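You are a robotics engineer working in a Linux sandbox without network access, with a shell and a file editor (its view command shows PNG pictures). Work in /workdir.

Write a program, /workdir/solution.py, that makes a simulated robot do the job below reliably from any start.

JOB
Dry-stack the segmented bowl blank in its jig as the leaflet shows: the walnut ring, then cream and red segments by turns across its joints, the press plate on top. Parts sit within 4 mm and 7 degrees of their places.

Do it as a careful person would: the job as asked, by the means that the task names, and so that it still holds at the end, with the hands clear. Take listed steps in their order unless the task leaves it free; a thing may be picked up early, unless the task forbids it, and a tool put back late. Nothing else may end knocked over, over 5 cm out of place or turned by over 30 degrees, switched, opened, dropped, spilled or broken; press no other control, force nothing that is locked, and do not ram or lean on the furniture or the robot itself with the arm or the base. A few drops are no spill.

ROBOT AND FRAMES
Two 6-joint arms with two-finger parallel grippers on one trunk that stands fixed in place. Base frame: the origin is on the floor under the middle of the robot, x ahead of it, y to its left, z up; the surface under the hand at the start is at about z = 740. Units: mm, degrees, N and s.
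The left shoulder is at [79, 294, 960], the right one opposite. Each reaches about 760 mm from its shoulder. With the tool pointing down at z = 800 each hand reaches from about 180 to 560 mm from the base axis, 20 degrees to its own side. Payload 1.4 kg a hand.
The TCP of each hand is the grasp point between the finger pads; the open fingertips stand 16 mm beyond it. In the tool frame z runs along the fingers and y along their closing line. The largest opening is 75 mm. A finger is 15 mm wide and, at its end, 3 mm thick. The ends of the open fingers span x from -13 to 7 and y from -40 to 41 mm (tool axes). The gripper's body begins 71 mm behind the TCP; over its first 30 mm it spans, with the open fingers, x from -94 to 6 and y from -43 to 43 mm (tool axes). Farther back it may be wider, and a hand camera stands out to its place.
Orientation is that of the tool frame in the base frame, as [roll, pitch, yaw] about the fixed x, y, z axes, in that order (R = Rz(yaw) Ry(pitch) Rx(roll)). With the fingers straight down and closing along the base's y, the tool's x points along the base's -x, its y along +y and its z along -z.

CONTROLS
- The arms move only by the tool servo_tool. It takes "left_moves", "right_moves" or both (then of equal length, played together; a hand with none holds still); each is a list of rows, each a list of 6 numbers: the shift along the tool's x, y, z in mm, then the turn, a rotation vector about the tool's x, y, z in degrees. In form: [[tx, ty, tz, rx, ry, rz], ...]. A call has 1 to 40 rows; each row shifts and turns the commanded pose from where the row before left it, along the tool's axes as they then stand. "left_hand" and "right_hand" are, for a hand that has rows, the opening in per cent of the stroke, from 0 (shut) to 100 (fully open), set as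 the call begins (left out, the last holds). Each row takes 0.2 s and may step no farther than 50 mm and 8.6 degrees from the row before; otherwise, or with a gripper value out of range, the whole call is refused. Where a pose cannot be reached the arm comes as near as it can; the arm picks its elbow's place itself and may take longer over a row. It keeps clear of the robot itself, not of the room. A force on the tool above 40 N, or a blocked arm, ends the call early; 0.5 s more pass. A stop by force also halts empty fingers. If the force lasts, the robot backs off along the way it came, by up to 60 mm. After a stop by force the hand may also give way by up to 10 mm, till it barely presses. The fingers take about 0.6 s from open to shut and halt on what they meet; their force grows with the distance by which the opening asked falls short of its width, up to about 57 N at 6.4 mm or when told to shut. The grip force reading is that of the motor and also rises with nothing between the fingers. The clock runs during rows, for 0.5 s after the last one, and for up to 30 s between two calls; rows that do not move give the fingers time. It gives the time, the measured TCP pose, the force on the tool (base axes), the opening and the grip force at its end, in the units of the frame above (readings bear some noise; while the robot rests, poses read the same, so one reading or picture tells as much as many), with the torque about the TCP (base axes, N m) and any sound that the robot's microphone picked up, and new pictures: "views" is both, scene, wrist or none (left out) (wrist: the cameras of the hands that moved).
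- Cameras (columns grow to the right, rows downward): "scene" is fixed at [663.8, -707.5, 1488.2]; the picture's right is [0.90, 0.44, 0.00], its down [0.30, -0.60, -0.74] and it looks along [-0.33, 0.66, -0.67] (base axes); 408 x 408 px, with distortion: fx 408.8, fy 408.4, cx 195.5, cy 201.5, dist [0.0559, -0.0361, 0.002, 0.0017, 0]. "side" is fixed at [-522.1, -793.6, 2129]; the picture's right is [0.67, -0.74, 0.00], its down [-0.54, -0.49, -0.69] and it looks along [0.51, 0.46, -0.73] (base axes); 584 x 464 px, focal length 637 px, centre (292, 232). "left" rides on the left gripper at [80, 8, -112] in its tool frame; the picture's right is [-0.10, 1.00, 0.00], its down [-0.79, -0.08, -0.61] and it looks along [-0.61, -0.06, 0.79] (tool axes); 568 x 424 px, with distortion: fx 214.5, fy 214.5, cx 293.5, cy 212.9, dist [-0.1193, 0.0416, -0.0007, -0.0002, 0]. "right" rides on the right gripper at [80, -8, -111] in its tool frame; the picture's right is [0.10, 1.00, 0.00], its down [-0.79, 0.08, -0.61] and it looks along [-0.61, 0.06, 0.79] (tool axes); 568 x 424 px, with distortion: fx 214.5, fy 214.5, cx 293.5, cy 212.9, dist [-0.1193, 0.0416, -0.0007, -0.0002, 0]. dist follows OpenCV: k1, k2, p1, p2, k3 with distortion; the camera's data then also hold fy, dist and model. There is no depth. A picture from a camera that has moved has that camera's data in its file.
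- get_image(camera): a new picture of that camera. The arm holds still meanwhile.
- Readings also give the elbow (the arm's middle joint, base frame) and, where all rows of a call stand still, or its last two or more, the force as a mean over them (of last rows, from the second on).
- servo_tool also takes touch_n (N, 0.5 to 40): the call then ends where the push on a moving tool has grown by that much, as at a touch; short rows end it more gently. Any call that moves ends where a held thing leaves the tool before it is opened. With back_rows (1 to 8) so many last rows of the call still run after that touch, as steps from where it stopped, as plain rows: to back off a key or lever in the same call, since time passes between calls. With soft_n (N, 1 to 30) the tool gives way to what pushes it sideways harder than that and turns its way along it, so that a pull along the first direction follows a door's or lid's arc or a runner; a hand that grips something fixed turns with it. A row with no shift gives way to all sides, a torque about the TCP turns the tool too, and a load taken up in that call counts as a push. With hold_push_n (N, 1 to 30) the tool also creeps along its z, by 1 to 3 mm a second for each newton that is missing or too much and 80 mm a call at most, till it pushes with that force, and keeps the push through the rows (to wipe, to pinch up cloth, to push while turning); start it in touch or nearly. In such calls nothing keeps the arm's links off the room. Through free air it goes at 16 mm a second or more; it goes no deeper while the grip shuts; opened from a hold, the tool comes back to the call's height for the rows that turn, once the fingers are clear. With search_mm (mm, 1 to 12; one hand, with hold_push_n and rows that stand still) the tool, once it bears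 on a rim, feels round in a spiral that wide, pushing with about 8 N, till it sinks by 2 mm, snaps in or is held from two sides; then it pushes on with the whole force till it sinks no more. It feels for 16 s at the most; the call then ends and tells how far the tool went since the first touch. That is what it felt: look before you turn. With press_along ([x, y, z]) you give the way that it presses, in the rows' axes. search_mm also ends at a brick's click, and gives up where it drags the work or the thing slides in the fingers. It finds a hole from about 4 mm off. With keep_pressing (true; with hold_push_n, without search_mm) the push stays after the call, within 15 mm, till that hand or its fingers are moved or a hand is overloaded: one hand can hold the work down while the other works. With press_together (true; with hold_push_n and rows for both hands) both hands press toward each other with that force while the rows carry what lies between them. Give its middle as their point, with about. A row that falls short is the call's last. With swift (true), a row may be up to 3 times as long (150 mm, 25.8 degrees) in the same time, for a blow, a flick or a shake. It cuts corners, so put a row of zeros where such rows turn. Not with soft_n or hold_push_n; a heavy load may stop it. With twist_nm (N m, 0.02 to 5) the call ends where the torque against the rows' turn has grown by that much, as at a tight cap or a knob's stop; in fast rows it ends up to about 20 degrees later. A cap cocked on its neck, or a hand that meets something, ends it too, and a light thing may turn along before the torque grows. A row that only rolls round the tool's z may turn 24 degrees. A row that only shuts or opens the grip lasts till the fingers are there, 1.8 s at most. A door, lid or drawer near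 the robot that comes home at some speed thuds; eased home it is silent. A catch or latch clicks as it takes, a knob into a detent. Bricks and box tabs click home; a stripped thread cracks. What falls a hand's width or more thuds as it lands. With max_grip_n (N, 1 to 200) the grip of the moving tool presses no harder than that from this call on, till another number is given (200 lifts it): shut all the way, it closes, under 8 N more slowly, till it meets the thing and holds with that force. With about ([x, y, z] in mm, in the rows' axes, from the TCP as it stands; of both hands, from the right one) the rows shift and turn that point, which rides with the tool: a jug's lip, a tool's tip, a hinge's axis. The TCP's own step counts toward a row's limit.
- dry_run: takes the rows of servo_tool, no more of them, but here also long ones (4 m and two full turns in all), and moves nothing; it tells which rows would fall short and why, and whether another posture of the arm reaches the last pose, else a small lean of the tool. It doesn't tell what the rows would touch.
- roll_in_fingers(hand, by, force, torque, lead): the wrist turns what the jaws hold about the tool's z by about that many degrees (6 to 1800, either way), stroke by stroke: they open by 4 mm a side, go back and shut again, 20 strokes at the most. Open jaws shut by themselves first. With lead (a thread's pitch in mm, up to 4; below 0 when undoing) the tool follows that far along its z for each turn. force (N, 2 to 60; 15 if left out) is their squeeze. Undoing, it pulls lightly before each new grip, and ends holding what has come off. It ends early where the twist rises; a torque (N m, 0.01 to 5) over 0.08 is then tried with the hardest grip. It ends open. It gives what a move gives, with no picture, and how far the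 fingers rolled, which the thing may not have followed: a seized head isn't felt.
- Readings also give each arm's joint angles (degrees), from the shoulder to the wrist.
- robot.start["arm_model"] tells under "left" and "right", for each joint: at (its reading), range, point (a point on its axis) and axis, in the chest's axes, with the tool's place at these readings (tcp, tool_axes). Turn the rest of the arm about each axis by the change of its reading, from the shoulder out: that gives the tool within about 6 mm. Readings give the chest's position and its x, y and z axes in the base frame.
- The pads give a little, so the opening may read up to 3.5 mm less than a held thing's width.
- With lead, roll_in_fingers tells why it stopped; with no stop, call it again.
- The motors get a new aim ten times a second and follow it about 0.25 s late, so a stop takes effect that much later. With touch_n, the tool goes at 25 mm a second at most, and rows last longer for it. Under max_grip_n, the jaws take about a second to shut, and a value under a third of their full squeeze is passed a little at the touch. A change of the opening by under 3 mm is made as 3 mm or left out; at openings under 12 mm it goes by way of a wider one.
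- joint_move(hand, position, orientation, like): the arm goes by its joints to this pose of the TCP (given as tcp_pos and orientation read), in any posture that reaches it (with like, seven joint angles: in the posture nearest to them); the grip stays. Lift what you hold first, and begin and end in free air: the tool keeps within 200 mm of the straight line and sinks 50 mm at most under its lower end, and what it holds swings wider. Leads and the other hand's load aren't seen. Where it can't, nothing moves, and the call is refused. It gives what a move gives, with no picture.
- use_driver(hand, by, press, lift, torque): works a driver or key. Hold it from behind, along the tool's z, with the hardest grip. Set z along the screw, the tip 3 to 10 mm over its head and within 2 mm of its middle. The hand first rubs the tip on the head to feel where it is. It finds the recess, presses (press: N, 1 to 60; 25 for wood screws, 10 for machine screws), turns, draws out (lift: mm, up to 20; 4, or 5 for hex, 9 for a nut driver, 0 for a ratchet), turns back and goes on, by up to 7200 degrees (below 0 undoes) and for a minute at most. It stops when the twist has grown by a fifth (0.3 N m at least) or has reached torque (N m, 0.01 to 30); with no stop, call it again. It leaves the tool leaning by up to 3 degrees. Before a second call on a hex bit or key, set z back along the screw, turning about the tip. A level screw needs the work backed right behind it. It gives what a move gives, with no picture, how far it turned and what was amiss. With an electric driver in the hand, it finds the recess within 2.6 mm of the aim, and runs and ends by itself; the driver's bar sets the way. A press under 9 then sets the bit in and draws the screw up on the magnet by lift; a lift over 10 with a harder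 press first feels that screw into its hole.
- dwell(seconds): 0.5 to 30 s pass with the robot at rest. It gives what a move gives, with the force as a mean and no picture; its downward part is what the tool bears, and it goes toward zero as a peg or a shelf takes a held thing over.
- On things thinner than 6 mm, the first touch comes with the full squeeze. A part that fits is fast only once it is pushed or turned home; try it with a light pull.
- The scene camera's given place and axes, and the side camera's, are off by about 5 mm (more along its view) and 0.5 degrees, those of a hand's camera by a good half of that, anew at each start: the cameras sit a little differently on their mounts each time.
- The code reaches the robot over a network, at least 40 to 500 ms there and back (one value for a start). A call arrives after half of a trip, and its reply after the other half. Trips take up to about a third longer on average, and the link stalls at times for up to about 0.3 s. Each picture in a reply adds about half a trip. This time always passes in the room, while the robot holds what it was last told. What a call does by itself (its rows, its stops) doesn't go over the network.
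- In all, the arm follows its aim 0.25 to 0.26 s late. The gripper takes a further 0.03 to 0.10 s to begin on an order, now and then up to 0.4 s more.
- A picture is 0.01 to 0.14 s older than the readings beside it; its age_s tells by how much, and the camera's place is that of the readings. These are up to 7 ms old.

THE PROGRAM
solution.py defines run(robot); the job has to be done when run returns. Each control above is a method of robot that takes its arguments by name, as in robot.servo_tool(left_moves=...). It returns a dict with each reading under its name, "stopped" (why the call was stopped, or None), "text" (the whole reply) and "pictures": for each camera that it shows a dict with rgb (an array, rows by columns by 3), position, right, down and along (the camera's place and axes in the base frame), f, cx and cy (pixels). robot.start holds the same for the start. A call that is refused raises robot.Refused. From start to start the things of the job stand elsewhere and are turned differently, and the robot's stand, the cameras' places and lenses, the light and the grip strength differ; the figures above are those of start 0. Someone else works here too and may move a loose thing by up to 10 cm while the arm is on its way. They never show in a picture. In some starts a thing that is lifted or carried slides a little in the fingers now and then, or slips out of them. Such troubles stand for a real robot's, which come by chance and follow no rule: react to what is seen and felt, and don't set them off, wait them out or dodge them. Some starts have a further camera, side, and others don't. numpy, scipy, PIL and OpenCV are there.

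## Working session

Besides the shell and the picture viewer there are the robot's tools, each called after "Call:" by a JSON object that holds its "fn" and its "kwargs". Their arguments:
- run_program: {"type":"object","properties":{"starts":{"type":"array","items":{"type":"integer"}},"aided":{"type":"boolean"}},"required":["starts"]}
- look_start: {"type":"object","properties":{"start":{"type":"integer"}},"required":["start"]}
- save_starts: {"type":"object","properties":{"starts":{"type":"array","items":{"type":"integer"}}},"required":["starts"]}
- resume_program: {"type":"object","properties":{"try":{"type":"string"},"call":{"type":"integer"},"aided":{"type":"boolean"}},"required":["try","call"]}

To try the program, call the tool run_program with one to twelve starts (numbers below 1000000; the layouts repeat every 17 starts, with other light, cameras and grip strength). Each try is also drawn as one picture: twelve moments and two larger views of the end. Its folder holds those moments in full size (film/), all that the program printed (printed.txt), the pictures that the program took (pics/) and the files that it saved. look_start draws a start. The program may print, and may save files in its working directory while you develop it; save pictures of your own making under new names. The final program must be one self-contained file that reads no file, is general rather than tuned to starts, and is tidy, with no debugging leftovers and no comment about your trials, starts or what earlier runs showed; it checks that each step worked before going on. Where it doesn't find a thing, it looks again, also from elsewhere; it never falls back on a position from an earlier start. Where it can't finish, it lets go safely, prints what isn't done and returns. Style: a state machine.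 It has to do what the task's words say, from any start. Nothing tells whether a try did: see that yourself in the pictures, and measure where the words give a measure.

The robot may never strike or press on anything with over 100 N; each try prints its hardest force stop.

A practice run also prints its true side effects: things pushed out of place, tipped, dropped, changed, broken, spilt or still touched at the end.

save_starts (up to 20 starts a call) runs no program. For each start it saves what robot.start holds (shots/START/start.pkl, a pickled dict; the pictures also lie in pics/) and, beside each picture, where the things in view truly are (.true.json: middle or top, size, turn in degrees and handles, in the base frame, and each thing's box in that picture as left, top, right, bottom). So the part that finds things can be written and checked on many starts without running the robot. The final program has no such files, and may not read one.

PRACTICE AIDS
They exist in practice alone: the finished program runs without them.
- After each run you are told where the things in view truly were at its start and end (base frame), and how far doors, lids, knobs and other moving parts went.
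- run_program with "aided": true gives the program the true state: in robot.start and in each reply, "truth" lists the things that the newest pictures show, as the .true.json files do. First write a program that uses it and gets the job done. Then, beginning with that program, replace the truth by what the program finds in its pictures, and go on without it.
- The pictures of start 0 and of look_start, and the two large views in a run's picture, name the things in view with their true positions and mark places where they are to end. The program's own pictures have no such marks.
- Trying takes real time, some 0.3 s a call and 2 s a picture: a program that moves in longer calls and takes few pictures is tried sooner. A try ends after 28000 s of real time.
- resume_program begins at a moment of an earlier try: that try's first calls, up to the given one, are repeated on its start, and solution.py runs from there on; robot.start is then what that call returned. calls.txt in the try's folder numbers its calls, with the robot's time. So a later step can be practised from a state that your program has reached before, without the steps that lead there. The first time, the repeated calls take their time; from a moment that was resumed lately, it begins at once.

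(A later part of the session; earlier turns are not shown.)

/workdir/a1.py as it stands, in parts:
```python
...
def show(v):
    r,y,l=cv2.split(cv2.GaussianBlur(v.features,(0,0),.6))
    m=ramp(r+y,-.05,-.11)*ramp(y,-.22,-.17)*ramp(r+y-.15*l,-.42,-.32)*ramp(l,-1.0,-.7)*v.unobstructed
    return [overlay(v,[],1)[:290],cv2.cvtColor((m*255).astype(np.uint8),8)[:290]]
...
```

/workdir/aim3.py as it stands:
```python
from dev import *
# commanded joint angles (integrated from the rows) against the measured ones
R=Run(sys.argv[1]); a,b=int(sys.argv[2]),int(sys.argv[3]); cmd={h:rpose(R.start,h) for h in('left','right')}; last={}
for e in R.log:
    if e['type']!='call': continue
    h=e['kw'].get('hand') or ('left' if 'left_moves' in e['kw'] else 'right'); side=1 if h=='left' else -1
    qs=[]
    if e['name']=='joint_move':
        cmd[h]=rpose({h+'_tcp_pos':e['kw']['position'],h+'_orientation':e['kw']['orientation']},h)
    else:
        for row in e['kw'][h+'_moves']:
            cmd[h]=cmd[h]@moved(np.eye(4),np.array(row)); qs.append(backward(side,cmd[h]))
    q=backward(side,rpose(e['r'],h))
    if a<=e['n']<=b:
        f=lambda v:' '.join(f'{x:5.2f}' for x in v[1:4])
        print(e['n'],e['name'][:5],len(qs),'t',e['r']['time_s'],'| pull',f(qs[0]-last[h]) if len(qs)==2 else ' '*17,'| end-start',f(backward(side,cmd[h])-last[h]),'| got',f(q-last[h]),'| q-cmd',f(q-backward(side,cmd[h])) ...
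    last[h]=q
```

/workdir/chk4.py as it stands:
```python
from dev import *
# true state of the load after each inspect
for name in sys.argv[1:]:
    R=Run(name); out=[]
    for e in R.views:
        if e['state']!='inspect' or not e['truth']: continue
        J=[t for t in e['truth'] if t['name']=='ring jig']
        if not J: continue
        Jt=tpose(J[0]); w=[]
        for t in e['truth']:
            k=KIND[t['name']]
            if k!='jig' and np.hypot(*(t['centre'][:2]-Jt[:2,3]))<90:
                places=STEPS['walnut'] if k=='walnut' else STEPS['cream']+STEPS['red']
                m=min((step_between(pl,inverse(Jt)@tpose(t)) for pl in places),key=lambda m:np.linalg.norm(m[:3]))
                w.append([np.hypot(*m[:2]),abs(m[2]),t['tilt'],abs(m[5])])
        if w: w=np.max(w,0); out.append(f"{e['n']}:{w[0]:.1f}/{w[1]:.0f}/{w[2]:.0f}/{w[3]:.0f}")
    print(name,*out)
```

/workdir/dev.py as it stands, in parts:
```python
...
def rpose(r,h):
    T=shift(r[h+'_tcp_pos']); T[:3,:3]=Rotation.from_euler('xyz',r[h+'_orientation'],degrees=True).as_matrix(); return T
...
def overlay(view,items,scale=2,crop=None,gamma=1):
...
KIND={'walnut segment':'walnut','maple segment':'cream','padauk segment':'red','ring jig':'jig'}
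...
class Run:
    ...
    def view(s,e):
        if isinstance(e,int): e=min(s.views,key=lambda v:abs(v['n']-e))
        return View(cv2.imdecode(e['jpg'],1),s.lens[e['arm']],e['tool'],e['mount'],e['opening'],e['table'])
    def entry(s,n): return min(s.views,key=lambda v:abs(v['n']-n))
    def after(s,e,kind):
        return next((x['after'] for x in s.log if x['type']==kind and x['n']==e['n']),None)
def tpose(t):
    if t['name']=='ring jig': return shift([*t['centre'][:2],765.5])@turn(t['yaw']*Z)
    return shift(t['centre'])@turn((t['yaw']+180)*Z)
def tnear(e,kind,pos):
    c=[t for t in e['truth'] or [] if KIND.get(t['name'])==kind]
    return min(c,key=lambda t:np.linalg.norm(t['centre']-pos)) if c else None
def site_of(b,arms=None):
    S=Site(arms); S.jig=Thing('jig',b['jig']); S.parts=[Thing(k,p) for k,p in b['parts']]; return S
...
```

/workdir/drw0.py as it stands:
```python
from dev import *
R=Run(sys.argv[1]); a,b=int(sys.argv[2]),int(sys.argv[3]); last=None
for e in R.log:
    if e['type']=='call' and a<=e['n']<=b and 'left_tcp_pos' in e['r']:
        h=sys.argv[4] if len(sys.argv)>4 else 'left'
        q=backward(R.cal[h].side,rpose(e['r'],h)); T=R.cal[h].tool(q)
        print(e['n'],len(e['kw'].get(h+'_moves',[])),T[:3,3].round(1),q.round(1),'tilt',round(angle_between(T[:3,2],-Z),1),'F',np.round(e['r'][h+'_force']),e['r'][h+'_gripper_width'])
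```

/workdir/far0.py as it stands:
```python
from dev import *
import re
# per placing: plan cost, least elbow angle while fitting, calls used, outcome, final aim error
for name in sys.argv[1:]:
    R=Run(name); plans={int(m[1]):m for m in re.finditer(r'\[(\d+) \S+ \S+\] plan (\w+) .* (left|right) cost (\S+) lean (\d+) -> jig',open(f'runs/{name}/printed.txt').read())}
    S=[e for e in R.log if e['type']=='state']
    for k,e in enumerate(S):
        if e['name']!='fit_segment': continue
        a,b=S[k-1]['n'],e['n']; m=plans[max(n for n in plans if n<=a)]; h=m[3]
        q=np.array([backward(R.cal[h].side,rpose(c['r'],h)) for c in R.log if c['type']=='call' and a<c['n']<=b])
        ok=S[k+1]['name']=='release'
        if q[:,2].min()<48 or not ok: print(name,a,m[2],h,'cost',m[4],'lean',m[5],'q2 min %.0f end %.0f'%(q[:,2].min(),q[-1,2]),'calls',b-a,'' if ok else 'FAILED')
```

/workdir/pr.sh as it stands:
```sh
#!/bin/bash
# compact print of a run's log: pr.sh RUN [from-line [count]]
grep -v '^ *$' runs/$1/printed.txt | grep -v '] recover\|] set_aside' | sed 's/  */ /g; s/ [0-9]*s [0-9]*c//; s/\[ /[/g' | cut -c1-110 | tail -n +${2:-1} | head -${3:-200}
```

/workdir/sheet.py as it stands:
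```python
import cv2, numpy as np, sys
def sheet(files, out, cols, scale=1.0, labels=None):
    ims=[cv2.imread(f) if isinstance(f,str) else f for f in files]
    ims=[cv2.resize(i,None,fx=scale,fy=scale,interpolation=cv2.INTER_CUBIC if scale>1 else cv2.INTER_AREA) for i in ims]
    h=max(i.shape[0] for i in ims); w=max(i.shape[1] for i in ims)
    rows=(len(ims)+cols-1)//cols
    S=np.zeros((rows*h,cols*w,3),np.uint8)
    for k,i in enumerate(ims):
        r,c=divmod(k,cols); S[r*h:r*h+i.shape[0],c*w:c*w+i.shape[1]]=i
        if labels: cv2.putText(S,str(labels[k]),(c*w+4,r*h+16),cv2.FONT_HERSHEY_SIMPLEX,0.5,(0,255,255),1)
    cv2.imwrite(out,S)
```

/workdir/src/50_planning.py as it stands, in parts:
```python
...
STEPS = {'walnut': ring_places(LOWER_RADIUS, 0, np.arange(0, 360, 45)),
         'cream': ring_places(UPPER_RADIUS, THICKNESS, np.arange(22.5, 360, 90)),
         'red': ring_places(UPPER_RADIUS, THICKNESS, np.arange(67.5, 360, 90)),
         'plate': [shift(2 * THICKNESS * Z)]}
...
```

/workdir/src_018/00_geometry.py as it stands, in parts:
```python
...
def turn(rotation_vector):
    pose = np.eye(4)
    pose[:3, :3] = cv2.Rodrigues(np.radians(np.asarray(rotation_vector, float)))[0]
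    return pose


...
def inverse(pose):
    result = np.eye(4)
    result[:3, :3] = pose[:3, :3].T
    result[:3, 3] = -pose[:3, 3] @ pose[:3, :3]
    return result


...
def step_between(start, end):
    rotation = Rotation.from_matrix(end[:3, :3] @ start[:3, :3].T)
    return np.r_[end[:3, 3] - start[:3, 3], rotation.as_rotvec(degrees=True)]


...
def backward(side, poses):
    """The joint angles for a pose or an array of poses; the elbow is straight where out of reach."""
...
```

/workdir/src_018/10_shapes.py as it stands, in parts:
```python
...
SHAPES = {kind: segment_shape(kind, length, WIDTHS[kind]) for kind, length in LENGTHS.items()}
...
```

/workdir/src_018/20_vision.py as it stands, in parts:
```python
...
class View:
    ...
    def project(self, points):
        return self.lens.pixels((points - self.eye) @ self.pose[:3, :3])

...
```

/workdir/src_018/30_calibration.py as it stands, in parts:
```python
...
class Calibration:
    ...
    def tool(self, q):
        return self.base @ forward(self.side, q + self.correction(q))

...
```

```bash
cd /workdir && ./pr.sh 020_start16 24 130 | grep -v "look_for.*True" | cut -c1-100; python chk4.py 020_start16
```

```text
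[400] inspect miss [-0.8 -0.3 -0.1 -0.6]
[400] plan cream [400.8 -217.8 757.4] tilt 0 right cost 2.5 lean 10 -> jig [20.5 -49.4 27. ]
[442] inspect miss [-0.9 -1.1 -0.1 0. ]
[449] verify cream worst [1.7 0.1 0.3 0.3]
[449] plan cream [454.4 -190.2 757.4] tilt 0 right cost 0.7 lean 0 -> spot [346. -35. 748.4]
[467] plan cream [347. -35. 748.4] tilt 0 left cost 0.6 lean 0 -> jig [-20.5 49.4 27. ]
[505] inspect miss [1.4 -0.9 -0.1 0.6]
[505] plan cream [589.4 -150.5 757.4] tilt 0 right cost 6.8 lean 20 -> spot [346. -35. 748.4]
grip: the fingers do not hold the cream part
[525] verify cream worst [1.7 0.2 0.3 0.5]
[550] survey [('walnut', 8), ('cream', 4), ('red', 4), ('plate', 1)] merit 0.91
[550] plan cream [500.1 -177.3 757.4] tilt 0 right cost 1.6 lean 0 -> spot [346. -35. 748.4]
[568] plan cream [347.7 -35.6 748.1] tilt 0 left cost 1.9 lean 0 -> jig [49.4 20.5 27. ]
[608] inspect miss [-0.1 1. 0. 0.4]
[615] verify red worst [1.7 0.2 0.4 0.6]
[615] plan red [395.6 -317.3 757.4] tilt 0 right cost 0.8 lean 0 -> jig [-20.5 -49.4 27. ]
[652] inspect miss [-0.2 -0.6 0.3 -0.2]
[659] verify red worst [1.7 0.3 0.4 0.5]
[659] plan red [480.5 -304.7 757.4] tilt 0 right cost 1.8 lean 10 -> jig [-49.4 20.5 27. ]
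[698] inspect miss [-0.3 -0.3 0.2 0.1]
[705] verify red worst [1.7 0.2 0.4 0.4]
[705] plan red [579.4 -355.8 750.6] tilt 22 right cost 4.3 lean 20 -> spot [346. -35. 748.4]
[722] plan red [346.9 -33.6 747.6] tilt 0 left cost 0.9 lean 0 -> jig [20.5 49.4 27. ]
[768] inspect miss [1.7 -0.1 0.3 -0.2]
[768] plan red [594.3 -280.9 757.4] tilt 0 right cost 1.5 lean 10 -> spot [346. -35. 748.4]
[787] plan red [348.4 -33. 746.8] tilt 0 left cost 2.7 lean 10 -> jig [49.4 -20.5 27. ]
[833] inspect miss [1. -1. -0. 0.]
[840] verify plate worst [2.1 0.2 0.3 0.8]
[840] plan jig [429.7 65.4 765.8] tilt 0 left cost 0.5 lean 0 -> spot [460.3 39.7 765.8]
[855] draw_jig [429.7 65.4] -> [460.3 39.7] at [457.8 41.7 765.4]
[863] verify red worst [3.5 0.5 0.3 2.2]
[863] plan jig [454.9 44.5 765.6] tilt 0 left cost 0.4 lean 0 -> spot [428.9 59.5 765.6]
[876] draw_jig [454.9 44.5] -> [428.9 59.5] at [425.9 62. 765.2]
[884] verify cream worst [4.1 0.3 0.3 4.1]
[884] plan cream [384.7 30.8 792.7] tilt 0 right cost 1.0 lean 10 -> spot [322. -11. 748.4]
[908] plan cream [472.4 89.8 791.5] tilt 0 left cost 1.3 lean 10 -> spot [379. -62. 748.4]
[926] plan red [477.5 49.2 792.3] tilt 0 left cost 0.9 lean 0 -> spot [322. 133. 748.4]
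[943] plan red [377.6 71.3 792.3] tilt 0 left cost 1.4 lean 0 -> spot [376. 220. 757.4]
[960] plan cream [380.1 -62.1 748.9] tilt 0 right cost 1.5 lean 0 -> jig [-49.4 -20.5 27. ]
[996] inspect miss [0.6 -0.3 0.2 0.3]
[1003] verify walnut worst [3.2 0.4 0.4 3.3]
[1003] plan red [439.3 113. 792.1] tilt 0 left cost 1.3 lean 0 -> spot [379. -62. 748.4]
[1022] plan red [418. 7. 791.5] tilt 0 right cost 1.8 lean 10 -> spot [454. -68. 748.4]
[1040] plan walnut [472.6 68.8 774. ] tilt 0 left cost 3.5 lean 10 -> jig [45.9 0. 9. ]
[1077] inspect miss [-0.1 -0.5 -0.2 -0.1]
[1084] verify cream worst [3.5 0.1 0.4 4.2]
[1084] plan cream [399. 104.3 792.8] tilt 0 left cost 1.5 lean 0 -> jig [-20.5 49.4 27. ]
[1121] inspect miss [1.6 -0.2 -0.2 0.1]
[1121] plan cream [322.8 -10.7 748.3] tilt 0 left cost 2.4 lean 10 -> jig [49.4 20.5 27. ]
[1154] inspect miss [0.7 1.2 -0.1 0.6]
[1161] verify red worst [2. 0.1 0.3 1.3]
[1161] plan red [376.7 219.9 757.9] tilt 0 left cost 1.4 lean 10 -> jig [20.5 49.4 27. ]
[1203] inspect miss [2.1 0.2 0.5 -0.2]
[1203] plan red [323. 133.6 748. ] tilt 0 left cost 1.0 lean 0 -> jig [49.4 -20.5 27. ]
[1249] inspect miss [-0.9 1.2 -0. -0.3]
[1249] plan red [379. -63.2 747.7] tilt 0 left cost 1.9 lean 10 -> jig [-49.4 20.5 27. ]
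[1283] inspect miss [-0.9 -0.8 -0.4 -0.4]
[1283] plan red [454.9 -67.4 748.1] tilt 0 right cost 3.1 lean 10 -> jig [-20.5 -49.4 27. ]
[1325] inspect miss [-0.9 -1.3 0.2 0. ]
[1332] verify plate worst [2.4 0.3 0.3 1.3]
[1332] plan jig [428.2 59.5 765.3] tilt 0 left cost 0.5 lean 0 -> spot [455. 37. 765.3]
[1352] draw_jig [428.2 59.5] -> [455. 37.] at [457.4 35.1 764.9]
[1360] verify cream worst [4.7 0.2 0.5 4.1]
[1360] plan jig [454. 39.3 765.2] tilt 0 left cost 0.5 lean 0 -> spot [431.5 66.1 765.2]
[1373] draw_jig [454. 39.3] -> [431.5 66.1] at [430.1 69.9 765.2]
[1381] verify cream worst [11.8 0.2 0.5 12.6]
[1381] plan red [483.2 66.9 793.2] tilt 0 left cost 1.2 lean 0 -> spot [343. -32. 748.4]
[1385] plan red [483.3 66.5 792.4] tilt 1 left cost 2.3 lean 0 -> spot [343. -32. 748.4]
[1403] plan cream [475. 39.5 792.5] tilt 1 left cost 1.5 lean 10 -> spot [322. -107. 748.4]
[1411] plan red [424. 120.9 792.7] tilt 0 left cost 1.5 lean 0 -> spot [322. 130. 748.4]
[1415] plan cream [402.6 22.7 791.8] tilt 0 right cost 0.9 lean 0 -> spot [415. -62. 748.4]
[1424] plan red [433.7 121.3 792.3] tilt 0 left cost 2.7 lean 10 -> spot [322. -107. 748.4]
[1445] plan cream [466.7 28.9 791.9] tilt 0 left cost 3.7 lean 0 -> spot [415. -62. 748.4]
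[1463] plan red [381.7 56.6 792.4] tilt 1 left cost 2.3 lean 0 -> spot [376. 220. 757.4]
[1467] plan red [379.5 69. 792.3] tilt 0 right cost 2.7 lean 20 -> spot [493. -50. 748.4]
[1490] plan cream [459.6 113.3 792.2] tilt 1 left cost 1.6 lean 0 -> spot [376. 220. 757.4]
not done: 2 x cream not in place
not done: 4 x red not in place
not done: 1 x plate not in place
[1498] finish 
020_start16 114:1.7/0/0/0 151:1.7/0/0/1 195:1.8/0/0/1 227:1.5/0/0/0 261:1.4/0/0/1 294:2.1/0/0/0 332:2.1/0/0/0 362:2.1/0/0/0 400:2.1/0/0/1 442:2.1/0/0/1 467:2.1/0/0/1 505:1.7/1/0/1 568:1.7/1/0/1 608:2.1/1/0/1 652:2.1/1/0/1 698:2.2/1/0/1 722:2.2/1/0/1 768:2.1/1/0/1 787:2.1/1/0/1 833:2.1/1/0/1 908:2.5/1/0/1 926:2.5/1/0/1 943:2.5/1/0/1 960:2.5/1/0/1 996:4.5/1/0/2 1022:4.5/1/0/2 1040:4.5/1/0/2 1077:4.7/1/0/3 1121:4.7/1/0/3 1154:4.7/1/0/3 1203:4.7/1/0/3 1249:4.7/1/0/4 1283:4.4/1/0/3 1325:4.4/1/0/3 1403:4.4/1/0/4 1445:4.4/1/0/3 1463:4.5/1/0/4 1490:3.5/1/0/4
```

```bash
cd /workdir && python drw0.py 020_start16 846 855; python drw0.py 020_start16 868 876;  python drw0.py 020_start30 1452 1460; python - <<'E'
from dev import *
R=Run('020_start16')
for n in (840,857,878,1332,1354,1375):
    e=R.entry(n); J=[t for t in e['truth'] if t['name']=='ring jig'][0]; Jt=tpose(J); w=[]
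    for t in e['truth']:
        k=KIND[t['name']]
        if k!='jig' and np.hypot(*(t['centre'][:2]-Jt[:2,3]))<90:
            places=STEPS['walnut'] if k=='walnut' else STEPS['cream']+STEPS['red']
            m=min((step_between(pl,inverse(Jt)@tpose(t)) for pl in places),key=lambda m:np.linalg.norm(m[:3]))
            w.append(f'{k[0]}{np.hypot(*m[:2]):.1f}/{m[5]:.0f}')
    print(e['n'],J['centre'],J['yaw'],J['tilt'],*w)
E
```

```text
846 2 [429.7  60.  852.3] [28.2 36.9 84.3 54.5 88.7 91.2] tilt 1.0 F [-1.  0.  0.] 23.9
847 2 [428.2  61.7 848.3] [28.1 37.4 84.3 54.7 88.8 91.1] tilt 0.3 F [ 2. -0. -1.] 23.9
848 7 [428.4  61.3 822.5] [28.3 39.7 86.7 50.2 88.9 91.4] tilt 0.2 F [ 1.  0. -0.] 23.9
849 6 [428.   61.6 822.5] [28.3 39.8 86.6 50.4 89.  91.4] tilt 0.2 F [2. 0. 0.] 9.9
850 9 [427.   63.1 823.7] [28.2 39.6 86.6 50.9 89.  91.3] tilt 0.5 F [-4.  1. -7.] 9.9
851 18 [430.7  59.4 823.8] [28.9 48.8 70.4 66.3 90.4 91.4] tilt 8.9 F [-3.  3. -2.] 10.6
852 29 [456.9  38.6 824.8] [29.7 59.5 50.2 76.8 90.6 92.1] tilt 9.9 F [-3.  2. -0.] 10.3
853 5 [455.4  39.7 824.2] [29.6 59.7 50.1 77.2 90.6 91.9] tilt 10.4 F [ 3. -2.  2.] 10.3
854 3 [458.6  37.9 823. ] [29.7 59.8 50.  76.4 90.6 91.9] tilt 9.6 F [ 7. -3.  1.] 24.3
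855 8 [468.6  33.3 853.4] [29.5 60.9 40.8 82.9 90.6 91.9] tilt 8.1 F [ 4. -2.  0.] 24.3
868 4 [453.2  40.7 848.4] [29.2 44.9 71.3 60.5 89.2 92.3] tilt 0.2 F [ 0. -0.  1.] 23.6
869 7 [453.9  40.4 822.8] [29.2 46.8 74.  55.8 89.2 92.3] tilt 0.2 F [-2.  2. -0.] 23.6
870 6 [453.1  40.5 822.8] [29.2 46.7 74.2 55.8 89.2 92.4] tilt 0.2 F [-1.  0.  0.] 9.9
871 9 [452.   42.  823.9] [29.2 46.5 74.2 56.3 89.3 92.3] tilt 0.4 F [-7.  3. -8.] 9.9
872 14 [444.3  47.2 824.9] [29.1 40.8 84.2 48.1 89.5 92.7] tilt 3.5 F [ 8. -6. -6.] 9.9
873 17 [424.7  58.6 825.6] [29.1 36.7 91.2 46.1 89.6 92.8] tilt 2.8 F [ 3. -1. -7.] 9.9
874 4 [426.7  57.4 824.4] [29.2 36.9 91.  45.6 89.8 92.8] tilt 3.2 F [ 2. -1.  0.] 9.9
875 3 [426.5  57.2 824.4] [29.2 36.9 91.  45.6 89.8 92.9] tilt 3.2 F [ 2. -1. -0.] 23.6
876 8 [424.7  58.3 852.2] [29.2 34.1 88.8 50.7 89.8 92.8] tilt 3.1 F [ 1. -0. -1.] 23.6
1452 4 [438.7  71.4 848.8] [  40.2   36.    89.5   51.   100.1 -103.5] tilt 10.2 F [ 0. -1. -0.] 23.6
1453 7 [438.2  71.7 823.5] [  40.2   38.3   92.    46.3  100.1 -103.7] tilt 10.1 F [ 0.  0. -0.] 23.6
1454 6 [438.2  71.5 823.6] [  40.2   38.3   92.    46.3  100.1 -103.7] tilt 10.1 F [ 2. -2.  0.] 9.8
1455 9 [437.6  71.3 824. ] [  40.2   38.2   91.9   46.7   99.8 -104.1] tilt 9.8 F [ 1.  1. -7.] 9.8
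1456 21 [448.4  67.8 824. ] [  39.1   48.6   72.7   64.8   98.3 -104.4] tilt 10.2 F [-5.  3. -1.] 10.8
1457 31 [480.3  48.4 825.1] [  38.3   59.7   51.5   75.5   97.8 -105.2] tilt 10.2 F [-9.  5. -0.] 10.7
1458 5 [478.2  49.5 824.9] [  38.3   59.7   51.6   75.9   97.6 -105.3] tilt 10.5 F [-8.  6.  0.] 10.7
1459 3 [479.3  48.5 825.2] [  38.4   59.6   51.7   75.5   97.7 -105.2] tilt 10.2 F [ 0. -0. -0.] 23.6
1460 8 [482.8  44.9 855.1] [  38.4   60.3   43.5   82.8   97.7 -105.3] tilt 10.0 F [-4.  4. -2.] 23.6
840 [428.0, 65.0, 779.0] -82.0 0 w1.5/1 w0.9/0 w0.7/-0 w1.7/0 w0.8/0 w2.1/0 w0.8/0 w0.8/0 c1.2/0 r1.4/-1 c0.2/0 r0.6/1 c0.2/1 r1.6/-0 c1.9/0
859 [453.0, 44.0, 779.0] -81.0 0 w2.2/1 w1.5/-0 w1.0/0 w2.8/-0 w0.4/0 w2.1/1 w1.1/1 w0.4/-0 c1.1/0 r0.5/0 c0.4/0 r0.5/1 c0.6/0 r1.8/0 c2.1/0
880 [427.0, 60.0, 779.0] -79.0 0 w1.7/1 w1.2/0 w0.7/0 w2.5/0 w0.2/0 w1.2/0 w1.2/-0 w0.8/-0 c1.6/-1 r0.5/-1 c1.6/1 r1.5/-1 c0.8/-0 r1.5/-1 c0.6/-1
1332 [427.0, 60.0, 779.0] -79.0 0 w1.3/-1 w0.7/0 w1.7/0 w2.0/-2 w0.2/0 w1.2/0 w0.2/-0 w1.2/-1 c1.6/-3 r2.8/-3 c3.5/-3 r4.4/-3 c3.4/-3 r2.7/-2 c2.6/-2
1356 [452.0, 39.0, 779.0] -76.0 0 w1.4/-0 w0.9/-0 w1.7/0 w1.2/-1 w1.0/0 w1.8/-0 w1.0/0 w0.5/-0 c2.8/-1 r2.8/-3 c3.0/-2 r3.1/-2 c1.3/-2 r2.8/-2 c3.0/-2
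1377 [431.0, 68.0, 779.0] -67.0 0 w2.4/-1 w0.9/0 w1.3/-1 w2.3/-2 w1.3/-1 w1.3/-0 w1.6/0 w2.1/-0 c4.2/-3 r3.8/-3 c3.2/-2 r3.5/-2 c1.9/-2 r2.9/-3 c3.3/-3
```

```bash
cd /workdir && python far0.py 020_start30 020_start27 020_start17 020_start4 | grep FAILED; for a in "30 1050 1072" "27 806 826" "4 414 436"; do set -- $a; echo == $1; python an1.py 020_start$1 $2 $3 | grep -v "^[0-9]* \(grip\|carry\|appro\)" | cut -c1-125; done
```

```text
020_start30 1048 red left cost 1.4 lean 0 q2 min 56 end 62 calls 11 FAILED
020_start27 805 red left cost 2.1 lean 10 q2 min 58 end 59 calls 12 FAILED
020_start17 534 cream right cost 4.2 lean 10 q2 min 35 end 41 calls 8 FAILED
020_start4 413 cream right cost 1.8 lean 0 q2 min 45 end 45 calls 15 FAILED
== 30
1050 fit_s 11 [ 3.2 19.2 -7.   1.5 -0.7  0.6] dq [ 0.   2.   2.7 -6.5 -0.3  0.9] Fz 1 
   take_ [ 3.8 20.2 -5.9  1.8 -0.   0.5] true [ 4.9 20.3 -4.5  0.5] q [ 24.  58.  59.  61.  90. 109.]
   touch [ 7.9 19.6  0.   1.8 -0.   0.5] true [ 4.9 20.3 -4.5  0.5] q [ 24.  58.  59.  61.  90. 109.]
1052 fit_s 6 [ 4.4 19.   4.9  1.8 -0.8  0.2] dq [-0.7 -0.9  0.7  0.  -0.8 -0.9] Fz -1 
1053 fit_s 2 [ 4.8 19.2  7.8  2.1 -0.6  0.1] dq [ 0.1 -0.4 -0.   0.2  0.3  0. ] Fz -1 
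1054 fit_s 2 [ 4.5 18.6  7.3  2.1 -0.3  0.2] dq [ 0.1 -0.1  0.3 -0.1  0.3  0.2] Fz 0 
1055 fit_s 2 [ 5.9 18.2  4.3  2.3 -0.1  0.3] dq [ 0.3  0.   0.6 -0.8  0.3  0.3] Fz -1 
1056 fit_s 2 [ 4.3 18.9  9.1  2.4 -1.2  0.7] dq [-0.5 -0.8  0.6 -0.3 -1.  -0.1] Fz 0 
1057 fit_s 2 [ 4.7 18.4  4.9  2.7 -1.   0.6] dq [ 0.2 -0.1  1.1 -1.2  0.3  0.1] Fz -1 
1058 fit_s 2 [ 5.4 19.1  5.1  2.9 -1.   0.5] dq [ 0.1  0.  -0.  -0.1  0.1 -0. ] Fz -1 
1059 fit_s 2 [ 4.3 19.5  6.1  2.9 -1.4  0.4] dq [-0.3 -0.1  0.1 -0.1 -0.4 -0.3] Fz -1 
1064 set_a 9 [ 0.   0.4 21.4  0.1 -0.   0.1] dq [  0.1   6.1   6.2 -12.2   0.1   0.2] Fz 0 
1065 set_a 10 [-0.7 -0.7  5.6 -0.1 -0.  -0. ] dq [ 0.1  1.9  0.6 -2.7  0.   0. ] Fz 5 
1066 relea 3 [-1.3 -5.4  5.7 -1.2 -0.  -0. ] dq [ 0.1  0.  -0.  -1.1 -0.   0.1] Fz 1 
1067 relea 8 [-1.1 -3.9 31.5 -1.  -0.  -0. ] dq [-0.1 -3.1 -1.   4.2 -0.  -0.1] Fz -1 
1068 inspe 9 [323.  -57.5 847. ] dq [-0.1 -5.3 -5.7 10.8  0.  -0.1] Fz 0 
1070 surve 3 [322.7 -57.7 847. ] dq [ 0.  -0.   0.  -0.  -0.  -0.1] Fz 0 
1071 surve 29 [437.1  71.7 890.8] dq [-28.6  -1.   -9.1   1.1  -0.5  89.9] Fz -1 
== 27
806 fit_s 6 [ 1.8 12.3 21.  -0.1 -0.1 -0.1] dq [-0.8  4.  -1.  -3.3 -0.8 -0.3] Fz -1 
807 fit_s 2 [-0.3 12.1 21.   0.1  0.6 -0.1] dq [ 0.  -0.   0.   0.3  0.7 -0. ] Fz -1 
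808 fit_s 11 [ 0.5 13.  -0.5  0.3  0.3 -0.1] dq [-0.   1.2  2.7 -4.2 -0.1  0. ] Fz 4 
   take_ [ 1.3 13.2 -0.8  0.  -0.9  0.2] true [ 0.4 13.5  0.5 -0.5] q [ 34.  56.  60.  55.  80. -58.]
   touch [ 0.5 13.3 -0.   0.  -0.9  0.2] true [ 0.4 13.5  0.5 -0.5] q [ 34.  56.  60.  55.  80. -58.]
810 fit_s 5 [-0.4 12.6  6.2  0.1 -0.1 -0. ] dq [ 0.2 -0.1 -1.2  1.8  0.8 -0.1] Fz 0 
811 fit_s 2 [-0.2 12.4  5.6 -0.1 -0.1  0. ] dq [-0.   0.1 -0.2  0.1 -0.2  0. ] Fz -1 
812 fit_s 2 [ 0.1 12.6  6.3 -0.1 -0.3  0.1] dq [-0.  -0.1 -0.  -0.  -0.2  0.1] Fz 0 
813 fit_s 2 [-0.3 13.1  4.6 -0.3 -0.2 -0. ] dq [-0.1  0.4 -0.5  0.3 -0.  -0.2] Fz -1 
814 fit_s 2 [-0.6 11.7  5.2 -0.8 -0.3  0. ] dq [-0.1  0.1 -0.3  0.6 -0.3 -0. ] Fz -1 
815 fit_s 2 [ 0.8 14.1  7.2 -0.4 -0.6  0.1] dq [-0.  -0.1 -0.3 -0.2  0.   0.1] Fz -2 
816 fit_s 2 [-0.6 10.2  1.1 -1.3 -0.1  0. ] dq [ 0.1  0.7  0.2  0.3 -0.1 -0. ] Fz 1 
817 fit_s 2 [ 0.2 12.1 10.2 -0.2 -0.6 -0.1] dq [ 0.  -1.7  1.  -0.6  0.2 -0.1] Fz -1 
821 set_a 9 [ 1.2  0.9 22.6  0.  -0.1 -0. ] dq [  0.2   6.1   5.2 -11.5  -0.    0.1] Fz 0 
822 set_a 10 [ 0.2  0.2  0.3  0.1 -0.1  0.1] dq [-0.1  2.3  1.5 -3.9 -0.   0. ] Fz 1 
823 relea 3 [ 0.5  0.3  0.4  0.1 -0.1  0.1] dq [ 0. -0. -0.  0.  0.  0.] Fz 2 
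824 relea 8 [ 0.8  0.7 27.1 -0.2 -0.1  0. ] dq [ 0.  -2.6 -2.   4.9  0.  -0. ] Fz -1 
825 inspe 8 [320.2 -52.4 847. ] dq [-0.2 -5.4 -5.4 10.6 -0.  -0.2] Fz 0 
== 4
414 fit_s 6 [-1.8 13.4 20.3  0.1  0.2 -0.1] dq [ 0.8 -3.6 13.1 -8.9 -0.   0.6] Fz -1 
415 fit_s 2 [-0.7 11.9 19.9 -0.1 -0.2  0.1] dq [-0.1  0.  -0.  -0.4 -0.2 -0.3] Fz 0 
416 fit_s 11 [-0.4 10.6 -0.9 -0.4 -0.3 -0.3] dq [-0.   1.2  2.5 -4.   0.1  0.4] Fz 2 
   take_ [-0.2 11.2 -0.5 -0.4 -0.4 -0.3] true [-0.1 11.5  0.5 -0.5] q [ 58.  60.  55.  66.  90. -54.]
   touch [-0.5 11.2 -0.  -0.4 -0.4 -0.3] true [-0.1 11.5  0.5 -0.5] q [ 58.  60.  55.  66.  90. -54.]
418 fit_s 5 [ 0.3 11.3  5.9 -0.1 -0.1 -0.2] dq [ 0.1  0.4 -2.   2.1  0.1  0. ] Fz 0 
419 fit_s 2 [-0.2 11.6  5.1  0.1  0.  -0.2] dq [-0.   0.2 -0.2  0.2 -0.  -0. ] Fz 0 
   take_ [-0.6 11.2  4.3 -0.  -0.  -0.2] true [-0.1 11.5  4.5 -0.5] q [ 58.  60.  53.  68.  90. -54.]
421 fit_s 6 [ 1.2  3.6  5.7 -0.  -0.   0.1] dq [-0.3  2.5 -5.1  2.6  0.  -0.6] Fz 0 
422 fit_s 2 [ 1.2  3.4  5.8 -0.2  0.3  0.5] dq [ 0.1 -0.   0.1 -0.   0.4 -0.3] Fz 0 
423 fit_s 2 [ 0.1  2.9  5.9 -0.3  0.6  0.5] dq [-0.   0.1 -0.1  0.1  0.3 -0. ] Fz 0 
424 fit_s 2 [-0.2  3.1  1.  -0.   0.9  0.2] dq [-0.   0.9 -0.6  0.1  0.1  0.3] Fz -2 
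425 fit_s 2 [ 0.3  3.5  2.1 -0.   0.9  0.2] dq [ 0.1 -0.1 -0.1  0.2 -0.   0.1] Fz 0 
426 fit_s 2 [-0.2  2.4  2.5 -0.2  1.   0.2] dq [-0.   0.  -0.2  0.   0.2 -0. ] Fz -1 
427 fit_s 2 [-0.2  2.5  2.7 -0.2  1.  -0.3] dq [-0.   0.1 -0.2  0.1 -0.   0.5] Fz -1 
428 fit_s 2 [ 2.7  0.4  7.6 -0.5  0.4 -0.3] dq [ 0.   0.1 -1.5  0.7 -0.3  0. ] Fz -1 
432 set_a 9 [-0.4 -0.4 21.6 -0.1  0.  -0. ] dq [  0.2   5.5   6.3 -11.8   0.4   0.3] Fz -1 
433 set_a 10 [-0.5 -0.6 -0.1 -0.2 -0.1 -0.1] dq [-0.   2.3  1.2 -3.6 -0.   0.1] Fz 1 
434 relea 3 [-0.7 -0.7  0.1 -0.2 -0.1 -0.1] dq [-0. -0. -0.  0.  0. -0.] Fz 0 
435 relea 8 [-0.3 -1.5 27.6  0.   0.1 -0.1] dq [-0.  -2.6 -2.2  5.   0.1 -0. ] Fz 0 
436 inspe 8 [284.5  53.8 846.3] dq [-0.1 -4.4 -6.4 10.9 -0.1 -0.1] Fz 0 
```

```bash
cd /workdir && cat > tch0.py <<'E'
from dev import *
# touch-downs: lateral place before/after, gap; final aim error (believed - true) at the last picture; nudges
TD=[];AE=[];NN=[]
for name in sys.argv[1:]:
    R=Run(name); T=None; prev=None; B=None; lastaim=None; nud=0
    for e in R.log:
        if e['type']=='call':
            h=e['kw'].get('hand') or ('left' if 'left_moves' in e['kw'] else 'right')
            prev=T; q=backward(R.cal[h].side,rpose(e['r'],h)); T=R.cal[h].tool(q); nud+=len(e['kw'].get(h+'_moves',[]))==2 and e['state']=='fit_segment'
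        elif e['type']=='take_aim':
            B0,B=B,e['after']; V=R.entry(e['n']); k=B['parts'][B['part']][0]; t=tnear(V,k,(T@B['hold'])[:3,3]); J=tnear(V,'jig',T[:3,3]); lastaim=None
            if t and J:
                J=tpose(J); J=J@turn(-45*round(step_between(B['jig'],J)[5]/45)*Z)
                true=step_between(np.eye(4),inverse(J@inverse(B['jig'])@B['goal'])@tpose(t)); true[5]=(true[5]+90)%180-90
                lastaim=(step_between(np.eye(4),inverse(B['goal'])@T@B['hold'])-true)[[0,1,2,5]]
        elif e['type']=='touch_down':
            k=B['parts'][B['part']][0]; m=lambda b,T:step_between(np.eye(4),inverse(b['goal'])@T@b['hold'])[:3]
            TD.append((name,e['n'],k,m(B0,prev),m(B,T)-[0,0,5*(k=='walnut')],q[2]))
        elif e['type']=='state' and e['name']=='fit_segment':
            NN.append(nud); nud=0
            if lastaim is not None and np.abs(lastaim).max()<10: AE.append(lastaim)
for kinds in(['walnut'],['cream','red']):
    A=np.array([np.r_[t[3],t[4]] for t in TD if t[2] in kinds]); print(kinds,len(A),'mean',A.mean(0),'sd',A.std(0),'y range',np.percentile(A[:,4],[0,5,95,100]),'gap',np.percentile(A[:,5],[0,5,95,100]))
for t in sorted(TD,key=lambda t:-abs(t[4][1]-12))[:8]: print(*t[:5],round(t[5]))
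AE=np.array(AE); print('aim error',len(AE),AE.mean(0),AE.std(0),abs(AE).max(0)); print('nudges',np.mean(NN),np.percentile(NN,[50,90,100]))
E
python tch0.py $(ls runs | grep '^020' | grep -v start16); python tch0.py $(ls runs | grep '^018') | tail -2
```

```text
['walnut'] 56 mean [ 0.01 11.68 22.08  0.03 11.4  -0.65] sd [0.63 0.59 0.99 0.94 0.89 0.52] y range [ 9.89 10.21 12.93 13.37] gap [-1.75 -1.48  0.16  0.33]
['cream', 'red'] 79 mean [ 0.01 11.89 21.56  0.09 11.88 -0.95] sd [0.63 0.59 1.21 1.13 1.37 1.05] y range [ 9.66 10.41 13.53 20.16] gap [-5.93 -2.12  0.21  2.08]
020_start30 1051 red [ 0.01 10.61 20.51] [ 3.81 20.16 -5.93] 59
020_start14 598 cream [ 0.19 11.56 21.21] [-1.39 14.36  2.08] 52
020_start4 644 red [ 0.8  11.42 23.2 ] [ 2.08  9.66 -0.56] 73
020_start30 125 walnut [-0.38 10.8  22.  ] [-0.4   9.89 -1.24] 83
020_start17 720 red [ 0.68 12.11 20.33] [-1.21  9.89 -2.22] 53
020_start33 720 red [-0.31 12.74 21.18] [ 1.05 14.09 -4.24] 73
020_start4 172 walnut [ 0.58 10.81 22.65] [ 0.65 10.08 -0.35] 97
020_start14 152 walnut [-0.51 11.08 22.29] [ 0.22 10.15 -0.31] 78
aim error 127 [ 0.1  -0.08 -0.34 -0.04] [0.67 0.42 0.56 0.45] [3.12 1.35 2.   1.83]
nudges 9.213235294117647 [ 8. 16. 24.]
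aim error 150 [ 0.24  0.16 -0.35 -0.1 ] [1.01 0.82 0.47 0.51] [3.52 5.22 1.72 1.58]
nudges 8.5625 [ 7. 16. 45.]
```

```bash
cd /workdir && python an1.py 020_start30 1046 1051 | cut -c1-130; python aim3.py 020_start30 1046 1052; python an1.py 020_start33 716 730 | cut -c1-130;  cat > show6.py <<'E'
from dev import *
rows=[]
for a in sys.argv[1:]:
    name,ns=a.split(':'); R=Run(name); ims=[]
    for n in ns.split(','):
        e=R.entry(int(n)); v=R.view(e); B=R.after(e,'take_aim') or e['before']; S=site_of(B)
        it=[(SHAPES[B['parts'][B['part']][0]],v.tool@B['hold'],(0,255,0))] if B['hold'] is not None else []
        ims.append(overlay(v,it,3,(v.project(v.tool[None,:3,3])[0],90),0.7))
    rows.append(np.hstack(ims))
cv2.imwrite('v/show.png',np.vstack(rows))
E
python show6.py 020_start30:1048,1051 020_start33:716,720
```

```text
1046 carry 15 [-1.2 -0.8 41.8 -0.2  0.3  0.1] dq [-5.1 -5.2  9.6 -4.4  0.  46.3] Fz -1 
1047 carry 0 [-1.1 -0.8 41.5 -0.2  0.3  0.1] dq [ 0.  0.  0. -0. -0.  0.] Fz -1 
   take_ [-2.5 -0.1 41.5 -0.3  0.1  0.3] true [-1.8 -0.1 44.5  0.5] q [ 24.  52.  59.  69.  91. 108.]
1049 fit_s 5 [ 0.  10.6 20.5 -0.1  0.  -0.3] dq [-0.   4.2 -3.  -1.5 -0.  -0.6] Fz 0 
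1050 fit_s 11 [ 3.2 19.2 -7.   1.5 -0.7  0.6] dq [ 0.   2.   2.7 -6.5 -0.3  0.9] Fz 1 
   take_ [ 3.8 20.2 -5.9  1.8 -0.   0.5] true [ 4.9 20.3 -4.5  0.5] q [ 24.  58.  59.  61.  90. 109.]
   touch [ 7.9 19.6  0.   1.8 -0.   0.5] true [ 4.9 20.3 -4.5  0.5] q [ 24.  58.  59.  61.  90. 109.]
1046 servo 15 t 2208.9 | pull                   | end-start -5.61  9.05 -4.04 | got -5.25  9.64 -4.36 | q-cmd  0.36  0.59 -0.33 F [-2.  2. -1.]
1047 joint 0 t 2209.9 | pull                   | end-start  0.00  0.00 -0.00 | got  0.02  0.02 -0.05 | q-cmd  0.02  0.02 -0.05 F [ 0. -0. -1.]
1049 servo 5 t 2212.2 | pull                   | end-start  4.14 -3.70 -1.16 | got  4.19 -2.95 -1.46 | q-cmd  0.05  0.75 -0.31 F [-5.  2. -0.]
1050 servo 11 t 2215.2 | pull                   | end-start  1.97  2.83 -5.29 | got  1.99  2.74 -6.52 | q-cmd  0.01 -0.09 -1.23 F [-1. -0.  1.]
1052 servo 6 t 2217.8 | pull                   | end-start -0.82  0.11  2.18 | got -0.86  0.68  0.03 | q-cmd -0.05  0.57 -2.14 F [ 2. -2. -1.]
716 carry 0 [-1.5 -1.7 44.8 -0.2  0.5  0.2] dq [-0.1  0.  -0.1  0.1 -0.1 -0.1] Fz 0 
   take_ [ 0.5 -2.7 44.7  0.1  3.4  0.4] true [-1.8 -2.1 46.5  1.5] q [ 43.  44.  70.  53. 108.  57.]
718 fit_s 6 [-0.3 12.7 21.2  0.   0.3  0.1] dq [ 2.1  3.1  0.4 -4.4  3.   2. ] Fz 0 
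719 fit_s 11 [-0.2 13.8 -1.6  0.3  0.1  0.1] dq [ 0.1  1.5  2.7 -4.5  0.1  0. ] Fz 3 
   take_ [ 1.1 14.1 -4.2 -0.5 -1.1  0.3] true [-2.2 14.4  0.5  0.5] q [ 45.  49.  73.  44. 111.  59.]
   touch [-4.6 13.8  0.  -0.5 -1.1  0.3] true [-2.2 14.4  0.5  0.5] q [ 45.  49.  73.  44. 111.  59.]
721 fit_s 5 [ 0.1 12.4  3.9  0.1 -0.1  0.1] dq [-1.  -0.1 -0.7  0.6 -1.3 -0.6] Fz 0 
   take_ [-1.4 13.4  4.3  0.2 -0.8  0.1] true [ 1.2 13.2  3.5  0.5] q [ 44.  49.  72.  45. 109.  59.]
723 fit_s 2 [ 0.4 12.1  4.7 -0.3 -1.2  0.5] dq [-0.   0.  -0.1  0.   0.5 -0.6] Fz 0 
   take_ [-0.1 12.   4.9 -0.2 -1.3  0.5] true [ 2.4 12.6  3.5  0.5] q [ 44.  49.  72.  45. 110.  58.]
725 fit_s 6 [ 0.1  3.3  3.1  0.   0.  -0.1] dq [-1.  -1.   2.2 -0.7 -1.3 -0.2] Fz 0 
726 fit_s 2 [-1.7 -1.2  2.5 -1.2  0.2 -0. ] dq [ 0.1  0.   0.   1.   0.5 -0.1] Fz 0 
727 fit_s 2 [-0.7  0.3  2.9 -0.9 -0.1 -0.1] dq [ 0.  -0.  -0.  -0.3  0.2  0.1] Fz 0 
728 fit_s 2 [-0.4  0.3  3.  -0.9 -0.3 -0.3] dq [ 0.  -0.   0.  -0.   0.2  0.2] Fz 0 
729 fit_s 2 [-0.  -0.1  2.8 -1.  -0.6 -0.3] dq [ 0.1 -0.1  0.2 -0.2  0.3  0. ] Fz -1 
   take_ [ 1.3 -0.8  3.5 -0.9 -0.8 -0.3] true [ 4.  -0.5  1.5 -0.5] q [ 43.  47.  75.  44. 110.  58.]
```

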